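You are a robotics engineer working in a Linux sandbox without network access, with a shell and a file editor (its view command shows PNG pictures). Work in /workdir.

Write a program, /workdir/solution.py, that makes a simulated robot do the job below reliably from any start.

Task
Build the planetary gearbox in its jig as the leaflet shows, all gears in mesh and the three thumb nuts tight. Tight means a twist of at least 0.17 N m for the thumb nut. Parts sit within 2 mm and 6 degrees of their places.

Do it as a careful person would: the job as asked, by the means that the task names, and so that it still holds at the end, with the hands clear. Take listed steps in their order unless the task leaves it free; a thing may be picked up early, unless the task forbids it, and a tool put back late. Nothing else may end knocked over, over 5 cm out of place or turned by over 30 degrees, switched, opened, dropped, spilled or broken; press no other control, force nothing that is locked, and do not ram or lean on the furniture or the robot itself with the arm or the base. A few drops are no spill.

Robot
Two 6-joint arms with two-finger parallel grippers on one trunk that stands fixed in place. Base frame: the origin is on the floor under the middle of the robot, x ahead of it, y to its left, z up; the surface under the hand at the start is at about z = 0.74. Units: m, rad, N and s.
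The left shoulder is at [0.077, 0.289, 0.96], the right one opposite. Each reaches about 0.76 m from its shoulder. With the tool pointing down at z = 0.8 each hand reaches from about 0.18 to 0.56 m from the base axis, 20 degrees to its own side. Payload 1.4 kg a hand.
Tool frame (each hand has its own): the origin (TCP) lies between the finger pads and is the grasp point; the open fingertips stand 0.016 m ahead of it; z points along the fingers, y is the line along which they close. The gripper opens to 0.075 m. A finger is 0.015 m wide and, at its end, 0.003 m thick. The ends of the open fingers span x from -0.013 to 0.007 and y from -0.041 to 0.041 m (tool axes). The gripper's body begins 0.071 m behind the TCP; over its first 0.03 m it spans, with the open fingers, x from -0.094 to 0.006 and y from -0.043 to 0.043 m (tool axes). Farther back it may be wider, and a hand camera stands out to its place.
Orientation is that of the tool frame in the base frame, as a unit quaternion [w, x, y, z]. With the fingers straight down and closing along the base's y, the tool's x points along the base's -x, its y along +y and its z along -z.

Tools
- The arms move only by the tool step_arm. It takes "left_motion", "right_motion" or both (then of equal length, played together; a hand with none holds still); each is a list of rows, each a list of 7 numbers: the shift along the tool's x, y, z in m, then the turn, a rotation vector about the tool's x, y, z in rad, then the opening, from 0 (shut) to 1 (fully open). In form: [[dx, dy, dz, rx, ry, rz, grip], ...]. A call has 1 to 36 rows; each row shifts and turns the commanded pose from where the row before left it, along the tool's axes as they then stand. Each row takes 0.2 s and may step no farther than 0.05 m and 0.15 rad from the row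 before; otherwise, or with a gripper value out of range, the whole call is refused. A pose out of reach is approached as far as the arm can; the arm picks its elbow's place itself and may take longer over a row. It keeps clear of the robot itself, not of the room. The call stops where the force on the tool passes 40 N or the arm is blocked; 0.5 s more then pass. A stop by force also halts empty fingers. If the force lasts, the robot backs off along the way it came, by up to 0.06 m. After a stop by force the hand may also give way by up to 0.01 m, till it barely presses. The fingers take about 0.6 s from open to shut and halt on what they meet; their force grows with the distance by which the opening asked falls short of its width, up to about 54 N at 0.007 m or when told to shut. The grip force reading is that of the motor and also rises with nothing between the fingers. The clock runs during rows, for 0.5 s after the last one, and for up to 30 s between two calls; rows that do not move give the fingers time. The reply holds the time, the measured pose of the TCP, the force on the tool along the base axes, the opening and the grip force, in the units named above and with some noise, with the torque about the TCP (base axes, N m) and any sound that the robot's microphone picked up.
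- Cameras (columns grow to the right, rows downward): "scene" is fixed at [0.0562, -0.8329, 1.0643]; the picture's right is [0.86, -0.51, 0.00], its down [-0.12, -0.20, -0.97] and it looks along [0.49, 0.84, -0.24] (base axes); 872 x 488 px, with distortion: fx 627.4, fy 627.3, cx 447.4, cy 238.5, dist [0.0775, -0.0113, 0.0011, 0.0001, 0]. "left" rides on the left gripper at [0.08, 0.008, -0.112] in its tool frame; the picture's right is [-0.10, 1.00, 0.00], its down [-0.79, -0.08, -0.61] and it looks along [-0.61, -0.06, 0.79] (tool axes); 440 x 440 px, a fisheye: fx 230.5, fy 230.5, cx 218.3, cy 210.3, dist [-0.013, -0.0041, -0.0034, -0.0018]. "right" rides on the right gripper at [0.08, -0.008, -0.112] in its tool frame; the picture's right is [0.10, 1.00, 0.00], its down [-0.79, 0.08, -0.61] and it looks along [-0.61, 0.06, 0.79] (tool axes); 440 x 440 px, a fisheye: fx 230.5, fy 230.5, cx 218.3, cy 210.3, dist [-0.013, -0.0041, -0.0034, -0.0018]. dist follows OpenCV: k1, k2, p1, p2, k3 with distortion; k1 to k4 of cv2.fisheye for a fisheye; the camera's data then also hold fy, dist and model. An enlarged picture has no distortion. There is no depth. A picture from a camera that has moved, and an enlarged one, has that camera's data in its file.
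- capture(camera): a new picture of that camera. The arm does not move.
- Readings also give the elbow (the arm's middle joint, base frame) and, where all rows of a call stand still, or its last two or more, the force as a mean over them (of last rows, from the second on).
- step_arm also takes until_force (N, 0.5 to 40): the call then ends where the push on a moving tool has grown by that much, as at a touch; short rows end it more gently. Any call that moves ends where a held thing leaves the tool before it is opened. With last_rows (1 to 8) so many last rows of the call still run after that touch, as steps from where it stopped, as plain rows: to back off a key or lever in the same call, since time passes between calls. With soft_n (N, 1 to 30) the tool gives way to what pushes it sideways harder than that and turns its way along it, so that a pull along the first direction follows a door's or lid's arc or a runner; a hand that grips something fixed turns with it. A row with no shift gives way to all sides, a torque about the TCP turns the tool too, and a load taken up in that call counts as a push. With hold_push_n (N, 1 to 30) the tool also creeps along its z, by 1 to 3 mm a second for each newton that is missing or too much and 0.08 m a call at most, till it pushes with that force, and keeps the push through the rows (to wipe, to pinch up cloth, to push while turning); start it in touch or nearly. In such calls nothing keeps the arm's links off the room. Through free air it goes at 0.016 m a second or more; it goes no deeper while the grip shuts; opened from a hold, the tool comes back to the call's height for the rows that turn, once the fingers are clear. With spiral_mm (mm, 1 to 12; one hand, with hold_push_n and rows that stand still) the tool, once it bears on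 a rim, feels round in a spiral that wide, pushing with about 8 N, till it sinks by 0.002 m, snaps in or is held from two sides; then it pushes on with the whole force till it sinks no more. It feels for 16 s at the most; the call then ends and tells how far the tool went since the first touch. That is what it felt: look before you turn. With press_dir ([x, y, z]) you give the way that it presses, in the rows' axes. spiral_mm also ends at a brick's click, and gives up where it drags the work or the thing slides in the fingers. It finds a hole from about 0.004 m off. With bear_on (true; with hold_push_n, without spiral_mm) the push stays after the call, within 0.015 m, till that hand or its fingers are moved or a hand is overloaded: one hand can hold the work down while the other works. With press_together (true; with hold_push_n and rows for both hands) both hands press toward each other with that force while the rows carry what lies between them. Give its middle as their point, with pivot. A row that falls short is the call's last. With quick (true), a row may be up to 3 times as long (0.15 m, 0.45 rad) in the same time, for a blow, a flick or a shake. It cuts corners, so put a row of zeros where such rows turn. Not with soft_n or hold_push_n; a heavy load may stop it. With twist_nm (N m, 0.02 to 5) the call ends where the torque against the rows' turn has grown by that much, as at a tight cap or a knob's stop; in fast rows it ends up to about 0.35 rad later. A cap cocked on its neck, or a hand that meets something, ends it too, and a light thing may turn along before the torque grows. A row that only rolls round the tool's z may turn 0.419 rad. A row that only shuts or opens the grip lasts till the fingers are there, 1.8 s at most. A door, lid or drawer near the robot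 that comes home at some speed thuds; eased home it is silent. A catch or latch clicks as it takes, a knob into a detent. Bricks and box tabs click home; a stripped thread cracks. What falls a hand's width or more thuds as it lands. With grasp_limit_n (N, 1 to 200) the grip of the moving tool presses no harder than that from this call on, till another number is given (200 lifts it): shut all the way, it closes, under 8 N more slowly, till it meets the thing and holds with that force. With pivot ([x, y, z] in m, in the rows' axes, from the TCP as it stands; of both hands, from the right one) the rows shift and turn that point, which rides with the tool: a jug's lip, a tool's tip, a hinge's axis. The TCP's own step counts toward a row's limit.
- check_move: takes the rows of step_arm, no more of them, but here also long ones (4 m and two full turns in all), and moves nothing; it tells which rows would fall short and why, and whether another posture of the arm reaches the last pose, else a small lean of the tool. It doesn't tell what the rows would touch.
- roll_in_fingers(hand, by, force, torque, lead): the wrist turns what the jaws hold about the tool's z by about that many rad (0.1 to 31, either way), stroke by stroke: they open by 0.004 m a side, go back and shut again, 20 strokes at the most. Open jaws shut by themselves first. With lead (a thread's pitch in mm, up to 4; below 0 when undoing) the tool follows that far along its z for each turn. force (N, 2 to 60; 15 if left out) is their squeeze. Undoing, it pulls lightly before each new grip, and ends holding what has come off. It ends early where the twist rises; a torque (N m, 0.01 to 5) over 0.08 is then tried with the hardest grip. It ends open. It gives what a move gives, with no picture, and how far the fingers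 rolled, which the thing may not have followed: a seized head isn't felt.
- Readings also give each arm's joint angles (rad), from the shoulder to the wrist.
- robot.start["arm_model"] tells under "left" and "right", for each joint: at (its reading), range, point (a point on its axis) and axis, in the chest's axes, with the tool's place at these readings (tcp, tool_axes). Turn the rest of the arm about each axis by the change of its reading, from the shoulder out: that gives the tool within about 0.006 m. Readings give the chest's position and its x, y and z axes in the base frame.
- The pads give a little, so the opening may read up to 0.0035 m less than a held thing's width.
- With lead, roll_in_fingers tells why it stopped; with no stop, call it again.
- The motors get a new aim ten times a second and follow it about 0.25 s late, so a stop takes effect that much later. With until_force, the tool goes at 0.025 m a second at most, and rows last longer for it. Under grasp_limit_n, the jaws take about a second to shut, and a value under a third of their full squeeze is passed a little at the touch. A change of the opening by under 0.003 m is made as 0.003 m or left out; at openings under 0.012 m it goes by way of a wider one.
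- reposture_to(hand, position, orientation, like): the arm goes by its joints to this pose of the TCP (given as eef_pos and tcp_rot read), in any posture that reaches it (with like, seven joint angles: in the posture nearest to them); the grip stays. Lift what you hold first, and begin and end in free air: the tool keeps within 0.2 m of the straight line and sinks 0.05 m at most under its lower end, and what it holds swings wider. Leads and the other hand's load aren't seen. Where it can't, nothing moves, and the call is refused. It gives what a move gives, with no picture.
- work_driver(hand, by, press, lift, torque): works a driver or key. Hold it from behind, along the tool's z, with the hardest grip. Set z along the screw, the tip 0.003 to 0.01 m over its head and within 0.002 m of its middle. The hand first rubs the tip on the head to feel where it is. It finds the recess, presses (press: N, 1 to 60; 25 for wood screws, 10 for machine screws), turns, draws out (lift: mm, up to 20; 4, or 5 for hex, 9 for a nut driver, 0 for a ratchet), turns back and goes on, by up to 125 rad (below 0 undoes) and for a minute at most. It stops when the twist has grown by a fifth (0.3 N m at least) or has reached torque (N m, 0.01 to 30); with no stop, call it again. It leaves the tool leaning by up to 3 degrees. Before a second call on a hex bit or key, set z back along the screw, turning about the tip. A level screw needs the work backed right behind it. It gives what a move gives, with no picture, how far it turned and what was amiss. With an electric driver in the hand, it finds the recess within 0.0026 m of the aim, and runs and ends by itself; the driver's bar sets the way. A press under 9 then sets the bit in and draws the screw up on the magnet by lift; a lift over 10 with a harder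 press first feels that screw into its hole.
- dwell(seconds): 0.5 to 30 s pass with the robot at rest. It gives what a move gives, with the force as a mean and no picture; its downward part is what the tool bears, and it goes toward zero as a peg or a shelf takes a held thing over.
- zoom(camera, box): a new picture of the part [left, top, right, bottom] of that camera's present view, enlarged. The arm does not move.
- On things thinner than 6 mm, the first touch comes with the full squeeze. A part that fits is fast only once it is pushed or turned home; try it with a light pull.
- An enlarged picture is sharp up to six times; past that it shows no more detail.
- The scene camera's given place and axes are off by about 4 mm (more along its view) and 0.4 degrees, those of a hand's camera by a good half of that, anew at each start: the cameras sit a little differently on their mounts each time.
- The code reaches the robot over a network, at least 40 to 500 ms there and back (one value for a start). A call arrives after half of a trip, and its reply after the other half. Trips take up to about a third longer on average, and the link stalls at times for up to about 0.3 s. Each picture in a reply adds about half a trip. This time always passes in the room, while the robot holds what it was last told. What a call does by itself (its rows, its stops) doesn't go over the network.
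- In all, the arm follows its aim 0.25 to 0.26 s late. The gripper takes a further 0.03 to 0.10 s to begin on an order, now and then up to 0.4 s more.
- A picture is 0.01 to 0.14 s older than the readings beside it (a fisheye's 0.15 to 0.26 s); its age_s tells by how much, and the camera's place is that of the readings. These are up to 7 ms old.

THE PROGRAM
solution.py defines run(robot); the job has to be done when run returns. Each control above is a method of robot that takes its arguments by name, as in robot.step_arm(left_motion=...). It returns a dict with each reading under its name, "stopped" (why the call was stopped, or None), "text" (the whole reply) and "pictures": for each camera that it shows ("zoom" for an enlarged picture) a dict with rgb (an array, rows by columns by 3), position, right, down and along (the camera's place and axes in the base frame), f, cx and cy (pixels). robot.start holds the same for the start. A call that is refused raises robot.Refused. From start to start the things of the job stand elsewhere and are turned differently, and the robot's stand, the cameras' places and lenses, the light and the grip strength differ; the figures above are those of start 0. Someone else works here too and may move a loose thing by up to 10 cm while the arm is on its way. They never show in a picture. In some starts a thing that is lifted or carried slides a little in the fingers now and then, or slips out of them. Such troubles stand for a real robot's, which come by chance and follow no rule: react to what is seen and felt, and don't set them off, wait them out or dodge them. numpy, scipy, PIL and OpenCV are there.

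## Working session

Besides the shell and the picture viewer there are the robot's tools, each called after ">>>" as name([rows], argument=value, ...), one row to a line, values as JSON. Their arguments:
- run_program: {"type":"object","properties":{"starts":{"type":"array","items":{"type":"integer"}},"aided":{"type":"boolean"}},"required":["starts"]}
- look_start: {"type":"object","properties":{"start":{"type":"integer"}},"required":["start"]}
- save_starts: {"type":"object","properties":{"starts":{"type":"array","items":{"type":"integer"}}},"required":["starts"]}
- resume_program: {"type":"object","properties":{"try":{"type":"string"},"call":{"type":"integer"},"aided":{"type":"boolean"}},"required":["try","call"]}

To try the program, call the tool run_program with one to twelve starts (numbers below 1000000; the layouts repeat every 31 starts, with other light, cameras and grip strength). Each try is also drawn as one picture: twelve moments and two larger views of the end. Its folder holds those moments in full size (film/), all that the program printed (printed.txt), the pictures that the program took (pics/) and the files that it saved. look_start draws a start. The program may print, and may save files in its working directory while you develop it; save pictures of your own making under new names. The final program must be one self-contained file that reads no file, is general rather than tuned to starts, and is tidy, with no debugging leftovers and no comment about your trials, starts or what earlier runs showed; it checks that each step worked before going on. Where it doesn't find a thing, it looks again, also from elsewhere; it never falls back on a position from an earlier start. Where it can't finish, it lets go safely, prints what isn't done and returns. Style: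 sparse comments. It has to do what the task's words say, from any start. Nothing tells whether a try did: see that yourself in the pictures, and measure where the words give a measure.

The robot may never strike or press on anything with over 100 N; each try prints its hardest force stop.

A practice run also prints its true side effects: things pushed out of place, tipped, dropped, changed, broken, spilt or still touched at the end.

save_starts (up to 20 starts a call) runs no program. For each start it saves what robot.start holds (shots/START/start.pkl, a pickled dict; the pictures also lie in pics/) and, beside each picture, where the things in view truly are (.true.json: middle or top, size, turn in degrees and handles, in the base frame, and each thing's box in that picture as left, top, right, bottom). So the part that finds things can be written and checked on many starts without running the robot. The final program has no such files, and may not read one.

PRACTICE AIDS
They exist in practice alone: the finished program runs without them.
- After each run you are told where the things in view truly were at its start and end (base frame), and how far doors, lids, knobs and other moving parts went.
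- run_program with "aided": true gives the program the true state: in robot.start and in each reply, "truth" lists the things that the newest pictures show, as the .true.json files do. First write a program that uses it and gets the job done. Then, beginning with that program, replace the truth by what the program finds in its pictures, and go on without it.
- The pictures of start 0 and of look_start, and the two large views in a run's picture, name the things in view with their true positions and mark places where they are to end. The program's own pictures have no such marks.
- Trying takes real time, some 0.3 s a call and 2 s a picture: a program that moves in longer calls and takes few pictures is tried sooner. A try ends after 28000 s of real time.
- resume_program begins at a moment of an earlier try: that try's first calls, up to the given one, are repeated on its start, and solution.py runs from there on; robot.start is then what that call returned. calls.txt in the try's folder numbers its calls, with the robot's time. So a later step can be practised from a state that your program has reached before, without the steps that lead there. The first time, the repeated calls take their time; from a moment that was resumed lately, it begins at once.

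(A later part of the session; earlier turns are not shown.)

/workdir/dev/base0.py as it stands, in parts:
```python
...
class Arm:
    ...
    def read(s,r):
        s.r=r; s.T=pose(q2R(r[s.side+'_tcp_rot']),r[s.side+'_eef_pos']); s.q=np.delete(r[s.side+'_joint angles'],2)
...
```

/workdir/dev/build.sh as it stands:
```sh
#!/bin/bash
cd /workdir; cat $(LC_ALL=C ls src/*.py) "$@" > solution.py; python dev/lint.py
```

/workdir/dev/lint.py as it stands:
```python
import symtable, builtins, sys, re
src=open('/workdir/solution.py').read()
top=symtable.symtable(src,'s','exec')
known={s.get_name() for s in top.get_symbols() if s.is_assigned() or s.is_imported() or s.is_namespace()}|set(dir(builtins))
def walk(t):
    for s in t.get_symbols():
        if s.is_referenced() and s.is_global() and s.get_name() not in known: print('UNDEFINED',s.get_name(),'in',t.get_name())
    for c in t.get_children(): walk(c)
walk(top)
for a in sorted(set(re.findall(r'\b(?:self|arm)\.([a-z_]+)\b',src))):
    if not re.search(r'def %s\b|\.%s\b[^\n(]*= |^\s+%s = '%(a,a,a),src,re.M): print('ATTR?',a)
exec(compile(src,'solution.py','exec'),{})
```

```bash
cd /workdir; cat src/j_build.py
```

```text
# ---------------------------------------------------------------- putting parts in

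class Step:
    """A part to put in: its height in the jig, and from there up: its first fit, its free height, its longest fall."""

    def __init__(self, kind, height, entry, drop, free=None, turn=0):
        self.kind, self.height, self.entry, self.drop = kind, height * MM, entry * MM, drop * MM
        self.hover, self.turn = ((free or entry) + 9) * MM, turn * DEG


STEPS = ([Step(BEARING, -6, 6, 3.5), Step(OUTPUT_CARRIER, 2, 20, 8), Step(MIDDLE_SUN, 7.3, 9.5, 4)]
         + [Step(PLANET, 7.25, 13, 6.5)] * 3
         + [Step(RING, 0, 54, 11), Step(MIDDLE_CARRIER, 20.7, 4.6, 1, free=14.6), Step(INPUT_SUN, 25.1, 10.2, 4)]
         + [Step(PLANET, 25.3, 12.8, 6.5)] * 3
         + [Step(RING, 19.3, 34.7, 8.5), Step(SPIDER, 39.1, 18, 4)]
         + [Step(NUT, 50.9, 3.1, 0, turn=-30)] * 3
         + [Step(CRANK, 46.5, 10.6, 3)])
CARRIERS, SUNS = (OUTPUT_CARRIER, MIDDLE_CARRIER), (MIDDLE_SUN, INPUT_SUN)
TOOTH = 30 * DEG
DIRECT = 14      # the highest cost at which a part is put in without a regrasp


def in_place(kind, T, goal, below, above, tilt=4.5 * DEG, swing=6 * MM):
    """Whether a part at T is at its goal; a planet may have swung round with its carrier."""
    off = between(goal, nearest_twin(kind, T, goal))
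    return norm(off[:2]) < (swing if kind is PLANET else 2.5 * MM) and -below < off[2] < above and norm(off[3:5]) < tilt


def azimuth_of(T):
    return np.arctan2(T[1, 3], T[0, 3])


def carried_round(part, angle):
    """The pose of a carrier or a planet once the carrier has turned and the sun has not."""
    return spin(angle) @ part.T @ spin(angle * (part.kind is PLANET))


def on_stud(T, goal):
    """A nut that may have taken the thread; lifting it would lift the gearbox."""
    off = apply(T, NUT.mesh.middle) - apply(goal, NUT.mesh.middle)
    return norm(off[:2]) < 5 * MM and -12 * MM < off[2] < 6 * MM and tilt_of(T) < 25 * DEG


class Builder(Handler):
    def __init__(self, robot):
        super().__init__(robot)
        self.misplaced = []

    def latest(self, kinds):
        return [p for p in self.built if p.kind in kinds][-1]

    def stage(self):
        """The topmost carrier, and its sun and planets so far, as three lists."""
        firsts = [k for k, p in enumerate(self.built) if p.kind in CARRIERS]
        parts = self.built[firsts[-1]:] if firsts else []
        return [[p for p in parts if p.kind in kinds] for kinds in (CARRIERS, SUNS, [PLANET])]

    def turn_stage(self, angle):
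        carrier, _, planets = self.stage()
        for part in carrier + planets:
            part.T = carried_round(part, angle)

    def goals(self, step):
        """All poses in the jig's axes at which the step's part belongs, with its teeth ready to mesh."""
        kind, places = step.kind, [(np.zeros(2), 0.0)]
        if kind is OUTPUT_CARRIER:
            places = [(np.zeros(2), a * DEG) for a in range(0, 120, 10)]
        elif kind in SUNS:
            carrier = self.latest(CARRIERS)
            places = [(carrier.T[:2, 3] / 2, 4 * yaw_of(carrier.T) + a) for a in (0, TOOTH)]
        elif kind is MIDDLE_CARRIER:
            sun = self.latest(SUNS)
            places = [(sun.T[:2, 3] / 2, yaw_of(sun.T) + a * DEG) for a in (0, 60)]
        elif kind is CRANK:
            places = [(np.zeros(2), yaw_of(self.latest(SUNS).T) + a * DEG) for a in range(30, 390, 60)]
        elif kind is NUT:
            places = [(polar(STUD_CIRCLE * MM, a), 0.0) for a in THIRDS]
        elif kind is PLANET:
            carrier, sun = self.latest(CARRIERS), self.latest(SUNS)
            places = [(carrier.T[:2, 3] / 2 + polar(PIN_CIRCLE * MM, a), 2 * a - yaw_of(sun.T) + TOOTH / 2)
                      for a in yaw_of(carrier.T) + THIRDS]
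        poses = [pose(about(EZ, a), (*at, step.height)) for at, a in places]
        poses = [T for T in poses if not any(p.kind is kind and norm(p.T[:3, 3] - T[:3, 3]) < 0.012 for p in self.built)]
        return (np.array(poses)[:, None] @ kind.turns).reshape(-1, 4, 4)

    def place_costs(self, arm, step, goals, holds, widths, relief, spare=0.0):
        """For each goal and hold: the cost of letting go there, and how far above it the hand has to stop."""
        cost, drop = np.zeros((2, len(goals), len(holds)))
        for turn in {0, step.turn}:
            Ts = (self.jig @ goals @ spin(turn))[:, None] @ holds
            cost = np.maximum(cost, 1.5 * posture_cost(arm, Ts) + ((lean_of(Ts) / DEG - 50).clip(0) / 4) ** 2)
            ok = np.isfinite(cost)
            room = relief.hand_clearance(Ts[ok], np.broadcast_to(widths, ok.shape)[ok] + RELEASE_GAP)
            drop[ok] = np.maximum(drop[ok], 0.3 * MM - room)
        return cost + np.where(drop <= step.drop + spare, drop / (2.5 * MM), np.inf), drop

    def placing(self, step):
        """For each arm and each way to hold the step's part: the cost of putting it in like that."""
        grasps, relief, goals = grasps_of(step.kind), self.relief(), self.goals(step)
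        costs = np.full((2, len(grasps.T)), np.inf)
        for arm, cost in zip(self.arms, costs):
            holds, widths = grasps.T[grasps.lifts_off], grasps.width[grasps.lifts_off]
            cost[grasps.lifts_off] = self.place_costs(arm, step, goals, holds, widths, relief)[0].min(0)
        return costs

    def choose(self, arm, step, stay=0.0):
        """The goal to take with the part as it is held, and the height above it at which to let go."""
        goals, hold = self.goals(step), inv(arm.in_hand)
        goals = np.concatenate([goals, goals @ step.kind.over]) if step.kind.flips else goals
        cost, drop = self.place_costs(arm, step, goals, hold[None], arm.width + 1.5 * MM, self.relief(), 1.5 * MM)
        k = np.argmin(cost[:, 0] + stay * norm(between(self.jig @ goals @ hold, arm.pose) * (40, 40, 0, 3, 3, 3)))
        if np.isinf(cost[k, 0]):
            raise Trouble('the %s cannot be put in as it is held' % step.kind.name)
        return goals[k], drop[k, 0]

    # seeing how things stand in the jig

    def refit(self, arm, views, part, turns):
        """Corrects a built part's pose, and tells how far it has turned."""
        covers, before = [self.hidden(view, arm, [part], base=True) for view in views], part.T
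        fits = [fit(views, part.mesh, self.jig @ part.T @ spin(a * DEG), leeway(1, 0.5, 10, 0.15), (10, 6, 3), covers) for a in turns]
        best = max(fits, key=lambda f: f.score)
        if best.score > 0.33 and best.count > 30:
            part.T = levelled(inv(self.jig) @ best.T, before[2, 3])
        return wrap(yaw_of(part.T) - yaw_of(before))

    def review(self, arm, side):
        """Sees how the parts of the top stage are turned."""
        carrier, sun, planets = self.stage()
        if not carrier:
            return
        views = [arm.look(apply(self.jig @ carrier[0].T, EZ * 0.013), 0.043)] + [side] * bool(side)
        for part in sun:
            turn = self.refit(arm, views, part, range(-20, 31, 10))
            for planet in planets:
                planet.T = planet.T @ spin(-turn)
        if self.built[-1].kind in (SPIDER, NUT):
            return
        covers = [self.hidden(view, arm, carrier + planets, base=True) for view in views]

        def score(angle):
            return np.mean([fit(views, p.mesh, self.jig @ carried_round(p, angle), leeway(1, 0.3, 3), (6, 3), covers).score
                            for p in (carrier + planets)[-3:]])

        if score(0) < 0.32:
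            self.turn_stage(max(np.arange(-60, 60, 5) * DEG, key=score))
        for part in planets:
            self.refit(arm, views, part, (-8, 0, 8))
        if planets:
            slip = [wrap(azimuth_of(p.T) - yaw_of(carrier[0].T), THIRDS[1]) for p in planets]
            carrier[0].T = carrier[0].T @ spin(np.mean(slip))
        self.refit(arm, views, carrier[0], (0,) if planets else (-6, 0, 6))

    def confirm(self, arm, step, part, goal):
        """Sees whether a part that was let go of sits in its place."""
        kind, views = part.kind, []
        for _ in range(3):
            if views:
                arm, _ = self.view_of(apply(self.jig @ goal, kind.mesh.middle), 0.17 + kind.mesh.radius, 0.06, views)
            side, middle = self.observe(arm), apply(self.jig @ goal, kind.mesh.middle)
            views.append(arm.look(middle, kind.mesh.radius * 1.25 + 0.008))
            starts = [raised(self.jig @ goal, h * MM) for h in (0, 3.5, 7, 12)]
            found = self.identify(arm, views[-1], kind, middle, kind.mesh.radius * 0.4 + 0.004, starts)
            if found:
                part.T = self.placed(arm, views[-1], side, part, found.T)
                T = nearest_twin(kind, inv(self.jig) @ part.T, goal)
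                if on_stud(T, goal) if kind is NUT else in_place(kind, T, goal, 5 * MM, 2 * MM, swing=11 * MM):
                    if kind is PLANET and norm((T - goal)[:2, 3]) > 3 * MM:
                        self.turn_stage(wrap(azimuth_of(T) - azimuth_of(goal)))
                    part.T = levelled(goal if kind is NUT else T, step.height)
                    self.built.append(part)
                    return True
                if len(views) > 1:
                    self.loose.append(part)
                    self.misplaced.append(part)
                    return False
        self.lose(part, middle)

    # the moves

    def wiggle(self, arm, part_at, radius):
        """Presses lightly and feels round for the way in."""
        large, phase = arm.load.mesh.radius > 0.05, np.arange(1, 17) * np.pi / 4
        size = np.interp(np.arange(1, 17), (0, 2, 13, 16), (0, 1, 1, 0))
        swing = size * np.sin(phase * 0.8) * (1.2 if large else 8) * DEG
        steps = np.c_[polar(size * radius, phase), np.zeros((16, 3)), swing]
        steps[:, :3] += pressing(arm.pose) * (3.5 if large else 5) * MM
        arm.play(arm.forward(arm.joints_for(moved(part_at, steps) @ inv(arm.in_hand))))

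    def seat(self, arm, target, radius):
        """Brings the load down to a pose; False if it will not go."""
        T, before = target @ inv(arm.in_hand), np.inf
        for _ in range(4):
            height = arm.lower(T)
            if height < 1.6 * MM or height > before - 1.5 * MM or arm.width < EMPTY:
                break
            self.wiggle(arm, raised(target, height), radius)
            before = height
        return height < 1.6 * MM and arm.width > EMPTY

    def on_course(self, arm, target):
        """Sees whether the load has come along to a pose, and has not been pushed round in the fingers."""
        self.check_load(arm, self.observe(arm))
        limits = (4.5 * MM, 12 * DEG) if arm.load.kind is NUT else (2.8 * MM,)
        return in_place(arm.load.kind, inv(self.jig) @ arm.pose @ arm.in_hand, target, 6 * MM, *limits)

    def wedged(self, arm, step, goal):
        """Whether the load has gone in askew, so that lifting it would drag along what it sits on."""
        T = inv(self.jig) @ arm.pose @ arm.in_hand
        near, straight = (in_place(step.kind, T, goal, 6 * MM, step.entry - 2.5 * MM, tilt * DEG) for tilt in (20, 4.5))
        return near and not straight

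    def start_thread(self, arm, axis, least):
        """Turns the load onto its stud as far as the arm can go."""
        turns = np.linspace(least, -130 * DEG, 11)
        Ts = swivelled(arm.goal, axis, turns)
        ok = np.isfinite(posture_cost(arm, Ts)) & (self.relief().hand_clearance(Ts, arm.width + 2 * RELEASE_GAP) > 1 * MM)
        ok &= ~arm.stretched(Ts) & [self.leaves_room(arm, T) for T in Ts]
        arm.press(5 * MM)
        arm.orbit(axis, turns[np.cumprod(ok[1:]).sum()], twist_nm=TWIST_STOP)

    def insert(self, arm, step):
        part = arm.load
        goal, drop = self.choose(arm, step)

        def tool(height):
            return raised(self.jig @ goal @ inv(arm.in_hand), height)

        self.travel(arm, tool(step.hover))
        for radius in np.array([1.5, 2, 2.5, 3, 3.5]) * MM:
            side = self.observe(arm)
            if not self.in_sight:
                raise Trouble('the gearbox does not show in its jig')
            self.check_load(arm, side)
            self.review(arm, side)
            goal, drop = self.choose(arm, step, 1.0)
            if norm(between(tool(step.hover), arm.pose) / leeway(12, 8, 12)) > 1:
                self.travel(arm, tool(step.hover))
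                continue
            inward = shift(*-0.7 * MM * arm.pose[:3, 2] * (1, 1, 0))
            halfway, hover = raised(goal, max(drop, step.entry - 0.011)), tool(step.hover)[2, 3]
            arm.approach(inward @ tool(step.entry))
            self.seat(arm, inward @ self.jig @ halfway, radius)
            down = self.on_course(arm, halfway) and (self.seat(arm, raised(self.jig @ goal, drop), radius) or step.turn)
            if down and step.turn:
                self.start_thread(arm, (self.jig @ goal)[:3, 3], step.turn)
            if down or self.wedged(arm, step, goal):
                self.release(arm)
                return self.confirm(arm, step, part, step.kind.upward(goal))
            arm.line(raised(arm.goal, hover - arm.goal[2, 3]), 0.01)
        raise Trouble('the %s does not go in' % part.kind.name)

    def mesh_error(self):
        """How far the top planets are turned from where the ring's teeth want them."""
        planets = self.stage()[2]
        middle = np.mean([p.T[:2, 3] for p in planets], 0)
        errors = [yaw_of(p.T) + 2 * np.arctan2(*(p.T[:2, 3] - middle)[::-1]) - TOOTH / 2 for p in planets]
        return np.angle(np.exp(12j * np.array(errors)).sum()) / 12

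    def time_gears(self):
        """Turns the sun until the planets are ready for the ring."""
        for turns in range(8):
            arm, _ = self.view_of(apply(self.jig, EZ * 0.025), 0.2, 0.06)
            self.review(arm, self.observe(arm))
            error = self.mesh_error()
            if abs(error) < (6 + turns / 2) * DEG:
                return
            sun = self.jig @ self.latest(SUNS).T
            holds = pose(pointing(np.arange(0, 360, 30)[:, None] * DEG, np.arange(0, 50, 7) * DEG)).reshape(-1, 4, 4)
            Ts = sun @ shift(z=0.025) @ holds @ shift(z=-0.011)
            costs = [posture_cost(a, Ts) + posture_cost(a, moved(Ts, np.r_[np.zeros(5), error])) for a in self.arms]
            which, k = np.unravel_index(np.argmin(costs), np.shape(costs))
            arm = self.arms[which]
            arm.opening = 0.03
            self.travel(arm, raised(Ts[k], 0.015))
            arm.line(Ts[k], 0.006)
            arm.settle(Ts[k], 1 * MM, 2 * MM)
            arm.grip(0, 12)
            arm.orbit(sun[:3, 3], error, turn=0.04)
            arm.grip(0.03, wait=False)
            arm.line(raised(arm.goal, 0.03))

    def attempt(self, step, limit):
        """One try at a step, from whatever state the last one left; True once the part is in."""
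        kind, placing = step.kind, self.placing(step)

        def bother(part):
            if part.kind is not kind or self.best_grasp(part, placing)[0] < limit:
                return 0
            return limit + min(self.righting(part)[0], 50)

        for arm in self.arms:
            if arm.load:
                self.set_down(arm, bother)
        self.regain_jig()
        if self.mislaid:
            (lost, where), self.mislaid = self.mislaid, None
            self.survey(lost, where)
        if not any(p.kind is kind for p in self.loose):
            self.survey([kind])
        parts = [p for p in self.loose if p.kind is kind]
        if not parts:
            raise Trouble('the %s is not to be found' % kind.name)
        for part, goal in itertools.product(parts, self.goals(step)):
            if part not in self.misplaced and alike(kind, inv(self.jig) @ part.T, goal, 0.012, 25 * DEG):
                self.loose.remove(part)
                return self.confirm(self.view_of(part.middle, 0.17 + kind.mesh.radius, 0.06)[0], step, part, goal)
        strays = [p for p in parts if norm((p.T - self.jig)[:2, 3]) < kind.mesh.radius + 0.04]
        if kind is RING and not strays:
            self.time_gears()
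        parts, placing = strays or parts, self.placing(step)
        cost, arm, *how = min((self.best_grasp(part, placing) for part in parts), key=lambda o: o[0])
        if cost >= limit and self.rearrange(parts, self.righting, bother):
            return False
        if np.isfinite(cost):
            return self.pick(arm, *how) and self.insert(arm, step)
        beside = [p for p in self.loose if p not in parts and norm(p.middle - parts[0].middle) < p.mesh.radius + 0.045]
        if beside and self.rearrange(beside, self.righting):
            return False
        if self.daring < 3 * MM or not self.rearrange(parts, self.clutch, bother):
            self.daring = min(self.daring + 2 * MM, 8 * MM)
            self.lose(parts[0], parts[0].middle)
        return False

    def put_in(self, step):
        reason, self.laid_down = 'the %s cannot be got hold of the right way' % step.kind.name, []
        for tries in range(20):
            try:
                if self.attempt(step, DIRECT + tries):
                    return
            except (Trouble, ValueError) as trouble:
                reason = str(trouble)
        raise Defeat(reason)
```

```bash
cd /workdir; dev/build.sh; rm -rf src_032; cp -r src src_032; cp solution.py dev/final_032.py; wc solution.py; grep -n "open(\|import \|truth\|pickle\|os\.\|print(" solution.py; python -c "import ast;ast.parse(open('solution.py').read())"; md5sum solution.py
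```

```text
  2200  14221 110638 solution.py
2:import itertools
4:import cv2
5:import numpy as np
6:from scipy.spatial.transform import Rotation
2184:                print('While standing back: %s.' % trouble)
2197:        print('The gearbox is built and its thumb nuts are tight.')
2199:        print('Stopped: %s. Not done: %s.' % (trouble, ', '.join(step.kind.name for step in left)))
d2b3f8ea3a44feb151e136427f022e4c  solution.py
```

>>> run_program(starts=[248,249,250,251,252,253,254,255,256,257,258,259])

```text
start 248: the program ran to its end; ended at 1631 s after 1159 calls; force stops 0; side effects: none; picture: runs/032_start248/film.png
truly, at the start (base frame, m): output bearing middle [0.363, -0.307, 0.758], turned -96.0 degrees; output carrier middle [0.615, -0.1, 0.772], turned 86.0 degrees; middle carrier middle [0.48, -0.227, 0.77], turned -110.0 degrees; middle sun gear middle [0.373, 0.047, 0.768], turned 140.0 degrees; input sun gear middle [0.388, -0.019, 0.77], turned 109.0 degrees; planet gear middle [0.445, 0.346, 0.746], turned -27.0 degrees; planet gear middle [0.505, 0.306, 0.76], turned 88.0 degrees; planet gear middle [0.397, 0.248, 0.76], turned 176.0 degrees; planet gear middle [0.384, 0.31, 0.76], turned 31.0 degrees; planet gear middle [0.454, 0.265, 0.76], turned 156.0 degrees; planet gear middle [0.435, 0.132, 0.76], turned 73.0 degrees; ring gear middle [0.61, 0.285, 0.764], turned 135.0 degrees; ring gear middle [0.556, 0.119, 0.764], turned -94.0 degrees; gearbox spider middle [0.563, -0.308, 0.767], turned -82.0 degrees; hand crank middle [0.409, -0.158, 0.768], turned 48.0 degrees; thumb nut middle [0.369, -0.39, 0.75], turned 114.0 degrees
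truly, at the end (base frame, m): output bearing middle [0.49, -0.031, 0.776], turned 23.0 degrees; output carrier middle [0.484, -0.03, 0.778], turned 85.0 degrees; middle carrier middle [0.495, -0.03, 0.806], turned -81.0 degrees; middle sun gear middle [0.49, -0.031, 0.799], turned 159.0 degrees; input sun gear middle [0.49, -0.031, 0.819], turned 37.0 degrees; planet gear middle [0.466, -0.029, 0.791], turned 26.0 degrees; planet gear middle [0.503, -0.011, 0.791], turned 57.0 degrees; planet gear middle [0.513, -0.027, 0.809], turned -93.0 degrees; planet gear middle [0.481, -0.053, 0.809], turned 84.0 degrees; planet gear middle [0.474, -0.012, 0.809], turned 176.0 degrees; planet gear middle [0.5, -0.053, 0.791], turned 114.0 degrees; ring gear middle [0.486, -0.024, 0.807], turned 30.0 degrees; ring gear middle [0.497, -0.031, 0.788], turned -90.0 degrees; gearbox spider middle [0.483, -0.02, 0.82], turned 30.0 degrees; hand crank middle [0.5, -0.023, 0.839], turned 37.0 degrees; thumb nut middle [0.542, -0.031, 0.83], turned -128.0 degrees
The gearbox is built and its thumb nuts are tight.

start 249: the program ran to its end; ended at 1569 s after 1047 calls; force stops 0; side effects: none; picture: runs/032_start249/film.png
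truly, at the start (base frame, m): output bearing middle [0.399, 0.183, 0.758], turned 103.0 degrees; output carrier middle [0.54, -0.098, 0.772], turned 14.0 degrees; middle carrier middle [0.48, -0.177, 0.77], turned -110.0 degrees; middle sun gear middle [0.335, -0.103, 0.753], turned 88.0 degrees; input sun gear middle [0.39, -0.193, 0.77], turned 73.0 degrees; planet gear middle [0.472, 0.384, 0.746], turned -56.0 degrees; planet gear middle [0.448, 0.258, 0.76], turned -79.0 degrees; planet gear middle [0.441, 0.13, 0.76], turned 105.0 degrees; planet gear middle [0.458, 0.201, 0.76], turned 20.0 degrees; planet gear middle [0.37, 0.254, 0.76], turned -5.0 degrees; planet gear middle [0.406, 0.353, 0.76], turned 90.0 degrees; ring gear middle [0.572, 0.378, 0.762], turned 94.0 degrees; ring gear middle [0.556, 0.169, 0.764], turned -94.0 degrees; gearbox spider middle [0.563, -0.258, 0.767], turned -82.0 degrees; hand crank middle [0.367, 0.036, 0.768], turned 161.0 degrees; thumb nut middle [0.444, -0.287, 0.761], turned -70.0 degrees
truly, at the end (base frame, m): output bearing middle [0.491, 0.02, 0.776], turned 35.0 degrees; output carrier middle [0.488, 0.025, 0.778], turned 26.0 degrees; middle carrier middle [0.496, 0.021, 0.806], turned -77.0 degrees; middle sun gear middle [0.49, 0.02, 0.799], turned -15.0 degrees; input sun gear middle [0.49, 0.02, 0.819], turned -3.0 degrees; planet gear middle [0.483, -0.003, 0.809], turned -164.0 degrees; planet gear middle [0.477, 0.0, 0.791], turned -9.0 degrees; planet gear middle [0.473, 0.037, 0.809], turned 106.0 degrees; planet gear middle [0.514, 0.018, 0.791], turned 54.0 degrees; planet gear middle [0.514, 0.025, 0.809], turned 76.0 degrees; planet gear middle [0.48, 0.041, 0.791], turned 82.0 degrees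; ring gear middle [0.486, 0.027, 0.788], turned 30.0 degrees; ring gear middle [0.498, 0.02, 0.807], turned -90.0 degrees; gearbox spider middle [0.484, 0.031, 0.82], turned 30.0 degrees; hand crank middle [0.483, 0.009, 0.839], turned -125.0 degrees; thumb nut middle [0.464, -0.025, 0.83], turned -71.0 degrees
The gearbox is built and its thumb nuts are tight.

start 250: the program ran to its end; ended at 684 s after 422 calls; force stops 0; side effects: none; picture: runs/032_start250/film.png
truly, at the start (base frame, m): output bearing middle [0.407, -0.267, 0.758], turned 76.0 degrees; output carrier middle [0.518, -0.129, 0.774], turned -78.0 degrees; middle carrier middle [0.43, -0.177, 0.77], turned -110.0 degrees; middle sun gear middle [0.271, -0.074, 0.75], turned 121.0 degrees; input sun gear middle [0.408, -0.38, 0.751], turned 130.0 degrees; planet gear middle [0.294, 0.256, 0.753], turned 105.0 degrees; planet gear middle [0.356, 0.185, 0.76], turned -103.0 degrees; planet gear middle [0.307, 0.124, 0.76], turned -95.0 degrees; planet gear middle [0.353, 0.266, 0.76], turned -83.0 degrees; planet gear middle [0.4, 0.269, 0.76], turned -103.0 degrees; planet gear middle [0.345, 0.365, 0.76], turned 123.0 degrees; ring gear middle [0.505, 0.331, 0.764], turned -129.0 degrees; ring gear middle [0.506, 0.169, 0.764], turned -94.0 degrees; gearbox spider middle [0.513, -0.258, 0.767], turned -82.0 degrees; hand crank middle [0.304, 0.002, 0.768], turned -55.0 degrees; thumb nut middle [0.322, -0.211, 0.761], turned 3.0 degrees
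truly, at the end (base frame, m): output bearing middle [0.44, 0.019, 0.781], turned 123.0 degrees; output carrier middle [0.444, 0.024, 0.783], turned -39.0 degrees; middle carrier middle [0.43, -0.177, 0.77], turned -110.0 degrees; middle sun gear middle [0.416, -0.243, 0.768], turned -15.0 degrees; input sun gear middle [0.408, -0.38, 0.751], turned 130.0 degrees; planet gear middle [0.294, 0.256, 0.752], turned 104.0 degrees; planet gear middle [0.356, 0.185, 0.76], turned -103.0 degrees; planet gear middle [0.307, 0.124, 0.76], turned -95.0 degrees; planet gear middle [0.353, 0.266, 0.76], turned -83.0 degrees; planet gear middle [0.4, 0.269, 0.76], turned -103.0 degrees; planet gear middle [0.345, 0.365, 0.76], turned 123.0 degrees; ring gear middle [0.505, 0.331, 0.764], turned -129.0 degrees; ring gear middle [0.506, 0.169, 0.764], turned -94.0 degrees; gearbox spider middle [0.513, -0.258, 0.767], turned -82.0 degrees; hand crank middle [0.304, 0.002, 0.768], turned -55.0 degrees; thumb nut middle [0.322, -0.211, 0.761], turned 3.0 degrees
Stopped: the gearbox is no longer in its jig. Not done: middle sun, planet, planet, planet, ring, middle carrier, input sun, planet, planet, planet, ring, spider, thumb nut, thumb nut, thumb nut, crank.

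start 251: the program ran to its end; ended at 1693 s after 1122 calls; force stops 0; side effects: none; picture: runs/032_start251/film.png
truly, at the start (base frame, m): output bearing middle [0.381, -0.203, 0.758], turned -110.0 degrees; output carrier middle [0.596, -0.199, 0.772], turned 76.0 degrees; middle carrier middle [0.48, -0.277, 0.77], turned -110.0 degrees; middle sun gear middle [0.339, -0.301, 0.759], turned -127.0 degrees; input sun gear middle [0.374, -0.023, 0.77], turned 175.0 degrees; planet gear middle [0.53, 0.292, 0.746], turned -82.0 degrees; planet gear middle [0.402, 0.237, 0.76], turned -93.0 degrees; planet gear middle [0.441, 0.037, 0.76], turned 98.0 degrees; planet gear middle [0.347, 0.243, 0.754], turned 59.0 degrees; planet gear middle [0.347, 0.027, 0.754], turned 156.0 degrees; planet gear middle [0.428, 0.106, 0.76], turned 124.0 degrees; ring gear middle [0.556, 0.206, 0.764], turned -84.0 degrees; ring gear middle [0.556, 0.069, 0.764], turned -94.0 degrees; gearbox spider middle [0.563, -0.358, 0.767], turned -82.0 degrees; hand crank middle [0.473, -0.386, 0.768], turned -85.0 degrees; thumb nut middle [0.358, -0.106, 0.761], turned -8.0 degrees
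truly, at the end (base frame, m): output bearing middle [0.491, -0.08, 0.776], turned -54.0 degrees; output carrier middle [0.485, -0.08, 0.778], turned 90.0 degrees; middle carrier middle [0.496, -0.08, 0.806], turned -84.0 degrees; middle sun gear middle [0.491, -0.08, 0.799], turned 154.0 degrees; input sun gear middle [0.49, -0.08, 0.819], turned -155.0 degrees; planet gear middle [0.477, -0.061, 0.809], turned -120.0 degrees; planet gear middle [0.514, -0.078, 0.809], turned -27.0 degrees; planet gear middle [0.467, -0.08, 0.791], turned 13.0 degrees; planet gear middle [0.481, -0.102, 0.809], turned -59.0 degrees; planet gear middle [0.503, -0.101, 0.791], turned -77.0 degrees; planet gear middle [0.503, -0.059, 0.791], turned 133.0 degrees; ring gear middle [0.498, -0.08, 0.807], turned -91.0 degrees; ring gear middle [0.498, -0.08, 0.788], turned -91.0 degrees; gearbox spider middle [0.484, -0.069, 0.82], turned 29.0 degrees; hand crank middle [0.502, -0.075, 0.839], turned 25.0 degrees; thumb nut middle [0.542, -0.08, 0.83], turned -75.0 degrees
The gearbox is built and its thumb nuts are tight.

start 252: the program ran to its end; ended at 1742 s after 1019 calls; force stops 0; side effects: none; picture: runs/032_start252/film.png
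truly, at the start (base frame, m): output bearing middle [0.456, 0.102, 0.758], turned 152.0 degrees; output carrier middle [0.601, -0.152, 0.772], turned 65.0 degrees; middle carrier middle [0.48, -0.277, 0.77], turned -110.0 degrees; middle sun gear middle [0.376, -0.161, 0.768], turned 25.0 degrees; input sun gear middle [0.389, -0.476, 0.751], turned 177.0 degrees; planet gear middle [0.375, -0.096, 0.76], turned 56.0 degrees; planet gear middle [0.513, 0.196, 0.76], turned -85.0 degrees; planet gear middle [0.436, 0.024, 0.76], turned -117.0 degrees; planet gear middle [0.382, 0.258, 0.76], turned 19.0 degrees; planet gear middle [0.326, 0.03, 0.746], turned 163.0 degrees; planet gear middle [0.49, 0.278, 0.753], turned -112.0 degrees; ring gear middle [0.612, 0.212, 0.764], turned 156.0 degrees; ring gear middle [0.556, 0.069, 0.764], turned -94.0 degrees; gearbox spider middle [0.563, -0.358, 0.767], turned -82.0 degrees; hand crank middle [0.526, -0.452, 0.754], turned -166.0 degrees; thumb nut middle [0.467, -0.426, 0.761], turned -60.0 degrees
truly, at the end (base frame, m): output bearing middle [0.49, -0.08, 0.776], turned 87.0 degrees; output carrier middle [0.485, -0.078, 0.778], turned 70.0 degrees; middle carrier middle [0.494, -0.076, 0.806], turned -49.0 degrees; middle sun gear middle [0.49, -0.08, 0.799], turned -109.0 degrees; input sun gear middle [0.49, -0.08, 0.819], turned -106.0 degrees; planet gear middle [0.468, -0.072, 0.791], turned -5.0 degrees; planet gear middle [0.494, -0.103, 0.809], turned 172.0 degrees; planet gear middle [0.494, -0.104, 0.791], turned 114.0 degrees; planet gear middle [0.508, -0.064, 0.809], turned -8.0 degrees; planet gear middle [0.509, -0.065, 0.791], turned 174.0 degrees; planet gear middle [0.467, -0.072, 0.809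], turned 143.0 degrees; ring gear middle [0.486, -0.087, 0.807], turned 150.0 degrees; ring gear middle [0.498, -0.08, 0.788], turned -90.0 degrees; gearbox spider middle [0.484, -0.069, 0.82], turned 30.0 degrees; hand crank middle [0.477, -0.083, 0.839], turned -166.0 degrees; thumb nut middle [0.464, -0.125, 0.83], turned -38.0 degrees
The gearbox is built and its thumb nuts are tight.

start 253: the program ran to its end; ended at 1022 s after 794 calls; force stops 0; side effects: none; picture: runs/032_start253/film.png
truly, at the start (base frame, m): output bearing middle [0.469, -0.159, 0.758], turned 144.0 degrees; output carrier middle [0.685, -0.109, 0.772], turned 34.0 degrees; middle carrier middle [0.58, -0.177, 0.77], turned -110.0 degrees; middle sun gear middle [0.418, -0.28, 0.75], turned -158.0 degrees; input sun gear middle [0.486, 0.08, 0.77], turned -121.0 degrees; planet gear middle [0.448, 0.235, 0.754], turned -28.0 degrees; planet gear middle [0.553, 0.166, 0.76], turned -86.0 degrees; planet gear middle [0.597, 0.366, 0.76], turned -101.0 degrees; planet gear middle [0.52, 0.275, 0.76], turned -23.0 degrees; planet gear middle [0.524, 0.393, 0.746], turned 166.0 degrees; planet gear middle [0.466, 0.377, 0.754], turned 90.0 degrees; ring gear middle [0.723, 0.301, 0.764], turned -174.0 degrees; ring gear middle [0.656, 0.169, 0.764], turned -94.0 degrees; gearbox spider middle [0.663, -0.258, 0.767], turned -82.0 degrees; hand crank middle [0.535, -0.295, 0.768], turned 116.0 degrees; thumb nut middle [0.462, 0.015, 0.761], turned -59.0 degrees
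truly, at the end (base frame, m): output bearing middle [0.59, 0.021, 0.776], turned 155.0 degrees; output carrier middle [0.587, 0.025, 0.778], turned 39.0 degrees; middle carrier middle [0.59, 0.023, 0.811], turned -39.0 degrees; middle sun gear middle [0.59, 0.021, 0.799], turned 102.0 degrees; input sun gear middle [0.588, 0.018, 0.825], turned -170.0 degrees; planet gear middle [0.447, 0.235, 0.754], turned -24.0 degrees; planet gear middle [0.614, 0.025, 0.791], turned -127.0 degrees; planet gear middle [0.582, -0.001, 0.791], turned -156.0 degrees; planet gear middle [0.614, 0.005, 0.807], turned -4.0 degrees; planet gear middle [0.563, 0.022, 0.806], turned -178.0 degrees; planet gear middle [0.575, 0.039, 0.791], turned -36.0 degrees; ring gear middle [0.723, 0.301, 0.764], turned -174.0 degrees; ring gear middle [0.598, 0.021, 0.788], turned -90.0 degrees; gearbox spider middle [0.663, -0.258, 0.767], turned -82.0 degrees; hand crank middle [0.535, -0.294, 0.768], turned 116.0 degrees; thumb nut middle [0.462, 0.015, 0.761], turned -60.0 degrees
Stopped: the planet is not where it was thought to be. Not done: planet, planet, ring, spider, thumb nut, thumb nut, thumb nut, crank.

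start 254: the program ran to its end; ended at 2126 s after 1307 calls; force stops 0; side effects: none; picture: runs/032_start254/film.png
truly, at the start (base frame, m): output bearing middle [0.476, -0.043, 0.758], turned 105.0 degrees; output carrier middle [0.7, -0.1, 0.772], turned 163.0 degrees; middle carrier middle [0.58, -0.327, 0.77], turned -110.0 degrees; middle sun gear middle [0.498, -0.255, 0.768], turned -83.0 degrees; input sun gear middle [0.495, -0.312, 0.77], turned -99.0 degrees; planet gear middle [0.541, -0.004, 0.76], turned -84.0 degrees; planet gear middle [0.548, 0.108, 0.76], turned -79.0 degrees; planet gear middle [0.447, 0.144, 0.754], turned 155.0 degrees; planet gear middle [0.448, 0.245, 0.746], turned 134.0 degrees; planet gear middle [0.491, -0.097, 0.76], turned 110.0 degrees; planet gear middle [0.515, 0.216, 0.76], turned -75.0 degrees; ring gear middle [0.69, 0.187, 0.764], turned -8.0 degrees; ring gear middle [0.634, 0.008, 0.764], turned 89.0 degrees; gearbox spider middle [0.663, -0.408, 0.767], turned -82.0 degrees; hand crank middle [0.569, -0.425, 0.768], turned 58.0 degrees; thumb nut middle [0.445, -0.399, 0.75], turned -70.0 degrees
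truly, at the end (base frame, m): output bearing middle [0.59, -0.13, 0.776], turned 127.0 degrees; output carrier middle [0.591, -0.136, 0.778], turned -164.0 degrees; middle carrier middle [0.594, -0.127, 0.806], turned -59.0 degrees; middle sun gear middle [0.589, -0.13, 0.799], turned -58.0 degrees; input sun gear middle [0.589, -0.13, 0.819], turned -115.0 degrees; planet gear middle [0.606, -0.113, 0.791], turned -48.0 degrees; planet gear middle [0.596, -0.153, 0.791], turned -138.0 degrees; planet gear middle [0.568, -0.119, 0.809], turned 10.0 degrees; planet gear middle [0.61, -0.118, 0.809], turned 133.0 degrees; planet gear middle [0.566, -0.124, 0.791], turned 72.0 degrees; planet gear middle [0.59, -0.154, 0.809], turned -18.0 degrees; ring gear middle [0.597, -0.13, 0.807], turned -90.0 degrees; ring gear middle [0.586, -0.124, 0.788], turned 29.0 degrees; gearbox spider middle [0.583, -0.119, 0.82], turned 30.0 degrees; hand crank middle [0.603, -0.129, 0.839], turned 5.0 degrees; thumb nut middle [0.642, -0.13, 0.83], turned 22.0 degrees
The gearbox is built and its thumb nuts are tight.

start 255: the program ran to its end; ended at 1679 s after 1228 calls; force stops 1, the hardest at 40 N; side effects: none; picture: runs/032_start255/film.png
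truly, at the start (base frame, m): output bearing middle [0.55, -0.399, 0.758], turned 39.0 degrees; output carrier middle [0.645, -0.283, 0.772], turned 123.0 degrees; middle carrier middle [0.53, -0.327, 0.77], turned -110.0 degrees; middle sun gear middle [0.416, -0.081, 0.768], turned 12.0 degrees; input sun gear middle [0.499, -0.404, 0.77], turned -136.0 degrees; planet gear middle [0.479, 0.066, 0.76], turned -90.0 degrees; planet gear middle [0.444, 0.215, 0.76], turned 34.0 degrees; planet gear middle [0.419, -0.026, 0.76], turned -32.0 degrees; planet gear middle [0.546, 0.246, 0.746], turned -163.0 degrees; planet gear middle [0.52, -0.002, 0.76], turned -16.0 degrees; planet gear middle [0.397, 0.049, 0.753], turned -25.0 degrees; ring gear middle [0.606, 0.156, 0.764], turned -84.0 degrees; ring gear middle [0.606, 0.019, 0.764], turned -94.0 degrees; gearbox spider middle [0.613, -0.408, 0.767], turned -82.0 degrees; hand crank middle [0.392, -0.259, 0.763], turned 173.0 degrees; thumb nut middle [0.442, -0.143, 0.761], turned 62.0 degrees
truly, at the end (base frame, m): output bearing middle [0.54, -0.13, 0.776], turned 35.0 degrees; output carrier middle [0.537, -0.136, 0.778], turned 158.0 degrees; middle carrier middle [0.544, -0.127, 0.806], turned -56.0 degrees; middle sun gear middle [0.539, -0.13, 0.799], turned 3.0 degrees; input sun gear middle [0.54, -0.13, 0.819], turned -106.0 degrees; planet gear middle [0.563, -0.127, 0.791], turned -94.0 degrees; planet gear middle [0.559, -0.117, 0.809], turned 8.0 degrees; planet gear middle [0.53, -0.152, 0.791], turned -1.0 degrees; planet gear middle [0.541, -0.154, 0.809], turned -172.0 degrees; planet gear middle [0.524, -0.111, 0.791], turned -93.0 degrees; planet gear middle [0.518, -0.12, 0.809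], turned -173.0 degrees; ring gear middle [0.548, -0.13, 0.788], turned -90.0 degrees; ring gear middle [0.548, -0.13, 0.807], turned -90.0 degrees; gearbox spider middle [0.533, -0.119, 0.82], turned 30.0 degrees; hand crank middle [0.549, -0.14, 0.839], turned -46.0 degrees; thumb nut middle [0.513, -0.175, 0.83], turned 52.0 degrees
The gearbox is built and its thumb nuts are tight.

start 256: the program ran to its end; ended at 700 s after 536 calls; force stops 0; side effects: none; picture: runs/032_start256/film.png
truly, at the start (base frame, m): output bearing middle [0.515, -0.092, 0.758], turned -90.0 degrees; output carrier middle [0.658, -0.135, 0.772], turned 1.0 degrees; middle carrier middle [0.53, -0.177, 0.77], turned -110.0 degrees; middle sun gear middle [0.421, -0.104, 0.768], turned 174.0 degrees; input sun gear middle [0.464, -0.157, 0.77], turned 11.0 degrees; planet gear middle [0.439, 0.104, 0.76], turned -96.0 degrees; planet gear middle [0.411, 0.274, 0.76], turned -39.0 degrees; planet gear middle [0.498, 0.367, 0.76], turned -92.0 degrees; planet gear middle [0.412, 0.39, 0.746], turned -18.0 degrees; planet gear middle [0.393, -0.001, 0.753], turned 91.0 degrees; planet gear middle [0.429, 0.206, 0.76], turned -178.0 degrees; ring gear middle [0.66, 0.362, 0.76], turned -61.0 degrees; ring gear middle [0.614, 0.194, 0.764], turned -148.0 degrees; gearbox spider middle [0.613, -0.258, 0.767], turned -82.0 degrees; hand crank middle [0.371, -0.27, 0.749], turned -99.0 degrees; thumb nut middle [0.395, -0.054, 0.75], turned -29.0 degrees
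truly, at the end (base frame, m): output bearing middle [0.54, 0.02, 0.778], turned -71.0 degrees; output carrier middle [0.658, -0.135, 0.772], turned 1.0 degrees; middle carrier middle [0.53, -0.177, 0.77], turned -110.0 degrees; middle sun gear middle [0.421, -0.104, 0.768], turned 174.0 degrees; input sun gear middle [0.464, -0.157, 0.77], turned 11.0 degrees; planet gear middle [0.439, 0.104, 0.76], turned -96.0 degrees; planet gear middle [0.411, 0.274, 0.76], turned -39.0 degrees; planet gear middle [0.498, 0.367, 0.76], turned -92.0 degrees; planet gear middle [0.412, 0.39, 0.746], turned -18.0 degrees; planet gear middle [0.393, -0.001, 0.753], turned 91.0 degrees; planet gear middle [0.429, 0.206, 0.76], turned -178.0 degrees; ring gear middle [0.66, 0.362, 0.76], turned -61.0 degrees; ring gear middle [0.614, 0.194, 0.764], turned -148.0 degrees; gearbox spider middle [0.613, -0.258, 0.767], turned -82.0 degrees; hand crank middle [0.371, -0.27, 0.749], turned -99.0 degrees; thumb nut middle [0.395, -0.054, 0.75], turned -29.0 degrees
Stopped: the bearing is not where it was thought to be. Not done: bearing, output carrier, middle sun, planet, planet, planet, ring, middle carrier, input sun, planet, planet, planet, ring, spider, thumb nut, thumb nut, thumb nut, crank.

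start 257: the program ran to its end; ended at 1725 s after 1204 calls; force stops 0; side effects: none; picture: runs/032_start257/film.png
truly, at the start (base frame, m): output bearing middle [0.457, -0.013, 0.758], turned 126.0 degrees; output carrier middle [0.692, -0.188, 0.766], turned -6.0 degrees; middle carrier middle [0.58, -0.277, 0.77], turned -110.0 degrees; middle sun gear middle [0.439, -0.353, 0.759], turned -161.0 degrees; input sun gear middle [0.605, -0.194, 0.77], turned 108.0 degrees; planet gear middle [0.56, 0.28, 0.753], turned 163.0 degrees; planet gear middle [0.486, -0.07, 0.76], turned 162.0 degrees; planet gear middle [0.52, 0.177, 0.76], turned -64.0 degrees; planet gear middle [0.492, 0.238, 0.76], turned -83.0 degrees; planet gear middle [0.566, 0.022, 0.76], turned -68.0 degrees; planet gear middle [0.517, 0.07, 0.76], turned 121.0 degrees; ring gear middle [0.663, 0.28, 0.762], turned 153.0 degrees; ring gear middle [0.681, 0.062, 0.764], turned -169.0 degrees; gearbox spider middle [0.663, -0.358, 0.767], turned -82.0 degrees; hand crank middle [0.527, -0.45, 0.762], turned 90.0 degrees; thumb nut middle [0.445, -0.313, 0.75], turned 103.0 degrees
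truly, at the end (base frame, m): output bearing middle [0.59, -0.08, 0.776], turned 163.0 degrees; output carrier middle [0.595, -0.076, 0.778], turned -47.0 degrees; middle carrier middle [0.596, -0.078, 0.806], turned -68.0 degrees; middle sun gear middle [0.59, -0.08, 0.799], turned 172.0 degrees; input sun gear middle [0.59, -0.08, 0.819], turned 88.0 degrees; planet gear middle [0.596, -0.104, 0.791], turned 18.0 degrees; planet gear middle [0.608, -0.064, 0.791], turned -161.0 degrees; planet gear middle [0.587, -0.104, 0.809], turned -59.0 degrees; planet gear middle [0.571, -0.066, 0.809], turned -60.0 degrees; planet gear middle [0.613, -0.071, 0.809], turned -61.0 degrees; planet gear middle [0.568, -0.073, 0.791], turned 79.0 degrees; ring gear middle [0.586, -0.087, 0.788], turned 150.0 degrees; ring gear middle [0.586, -0.087, 0.807], turned 150.0 degrees; gearbox spider middle [0.584, -0.069, 0.82], turned 30.0 degrees; hand crank middle [0.579, -0.087, 0.839], turned -152.0 degrees; thumb nut middle [0.564, -0.035, 0.83], turned 36.0 degrees
The gearbox is built and its thumb nuts are tight.

start 258: the program ran to its end; ended at 1708 s after 1185 calls; force stops 0; side effects: none; picture: runs/032_start258/film.png
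truly, at the start (base frame, m): output bearing middle [0.52, 0.044, 0.758], turned -167.0 degrees; output carrier middle [0.651, -0.227, 0.773], turned 68.0 degrees; middle carrier middle [0.53, -0.277, 0.77], turned -110.0 degrees; middle sun gear middle [0.418, -0.31, 0.768], turned 122.0 degrees; input sun gear middle [0.501, -0.208, 0.77], turned -87.0 degrees; planet gear middle [0.509, 0.23, 0.76], turned -55.0 degrees; planet gear middle [0.498, 0.158, 0.76], turned -79.0 degrees; planet gear middle [0.572, 0.293, 0.746], turned -166.0 degrees; planet gear middle [0.443, 0.221, 0.76], turned 18.0 degrees; planet gear middle [0.397, 0.139, 0.753], turned -100.0 degrees; planet gear middle [0.428, -0.038, 0.76], turned 10.0 degrees; ring gear middle [0.606, 0.206, 0.764], turned -84.0 degrees; ring gear middle [0.606, 0.069, 0.764], turned -94.0 degrees; gearbox spider middle [0.613, -0.358, 0.767], turned -82.0 degrees; hand crank middle [0.408, -0.184, 0.768], turned 26.0 degrees; thumb nut middle [0.426, -0.11, 0.761], turned 158.0 degrees
truly, at the end (base frame, m): output bearing middle [0.541, -0.08, 0.776], turned 175.0 degrees; middle carrier middle [0.544, -0.076, 0.806], turned -37.0 degrees; middle sun gear middle [0.541, -0.081, 0.799], turned 84.0 degrees; input sun gear middle [0.541, -0.08, 0.819], turned -114.0 degrees; planet gear middle [0.55, -0.103, 0.809], turned -93.0 degrees; planet gear middle [0.561, -0.093, 0.791], turned -162.0 degrees; planet gear middle [0.517, -0.078, 0.809], turned -123.0 degrees; planet gear middle [0.555, -0.061, 0.809], turned -3.0 degrees; planet gear middle [0.542, -0.056, 0.791], turned 167.0 degrees; planet gear middle [0.52, -0.092, 0.791], turned -13.0 degrees; ring gear middle [0.548, -0.081, 0.807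], turned -90.0 degrees; ring gear middle [0.549, -0.081, 0.788], turned -90.0 degrees; gearbox spider middle [0.534, -0.069, 0.82], turned 30.0 degrees; hand crank middle [0.554, -0.079, 0.839], turned 6.0 degrees; thumb nut middle [0.515, -0.125, 0.83], turned 130.0 degrees; thumb nut middle [0.515, -0.035, 0.83], turned -105.0 degrees
The gearbox is built and its thumb nuts are tight.

start 259: the program ran to its end; ended at 1789 s after 1169 calls; force stops 0; side effects: none; picture: runs/032_start259/film.png
truly, at the start (base frame, m): output bearing middle [0.428, 0.035, 0.758], turned 22.0 degrees; output carrier middle [0.626, -0.14, 0.772], turned 31.0 degrees; middle carrier middle [0.53, -0.227, 0.77], turned -110.0 degrees; middle sun gear middle [0.367, -0.127, 0.75], turned 22.0 degrees; input sun gear middle [0.544, -0.135, 0.77], turned -106.0 degrees; planet gear middle [0.51, 0.311, 0.76], turned -87.0 degrees; planet gear middle [0.55, 0.209, 0.76], turned -43.0 degrees; planet gear middle [0.421, 0.085, 0.76], turned -68.0 degrees; planet gear middle [0.398, 0.156, 0.754], turned -62.0 degrees; planet gear middle [0.43, -0.037, 0.76], turned -172.0 degrees; planet gear middle [0.408, 0.315, 0.76], turned -135.0 degrees; ring gear middle [0.667, 0.335, 0.758], turned -79.0 degrees; ring gear middle [0.606, 0.119, 0.764], turned -94.0 degrees; gearbox spider middle [0.613, -0.308, 0.767], turned -82.0 degrees; hand crank middle [0.512, -0.353, 0.768], turned -35.0 degrees; thumb nut middle [0.395, -0.24, 0.75], turned -56.0 degrees
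truly, at the end (base frame, m): output bearing middle [0.54, -0.03, 0.776], turned 24.0 degrees; middle carrier middle [0.543, -0.026, 0.806], turned -38.0 degrees; middle sun gear middle [0.54, -0.03, 0.799], turned -99.0 degrees; input sun gear middle [0.54, -0.03, 0.819], turned -94.0 degrees; planet gear middle [0.549, -0.053, 0.809], turned 151.0 degrees; planet gear middle [0.519, -0.017, 0.791], turned -102.0 degrees; planet gear middle [0.561, -0.019, 0.791], turned -101.0 degrees; planet gear middle [0.555, -0.011, 0.809], turned -149.0 degrees; planet gear middle [0.539, -0.054, 0.791], turned -100.0 degrees; planet gear middle [0.516, -0.027, 0.809], turned -89.0 degrees; ring gear middle [0.548, -0.03, 0.807], turned -90.0 degrees; ring gear middle [0.548, -0.03, 0.788], turned -90.0 degrees; gearbox spider middle [0.533, -0.019, 0.82], turned 30.0 degrees; hand crank middle [0.552, -0.024, 0.839], turned 26.0 degrees; thumb nut middle [0.514, 0.015, 0.83], turned 21.0 degrees; thumb nut middle [0.514, -0.075, 0.83], turned 80.0 degrees
The gearbox is built and its thumb nuts are tight.
```

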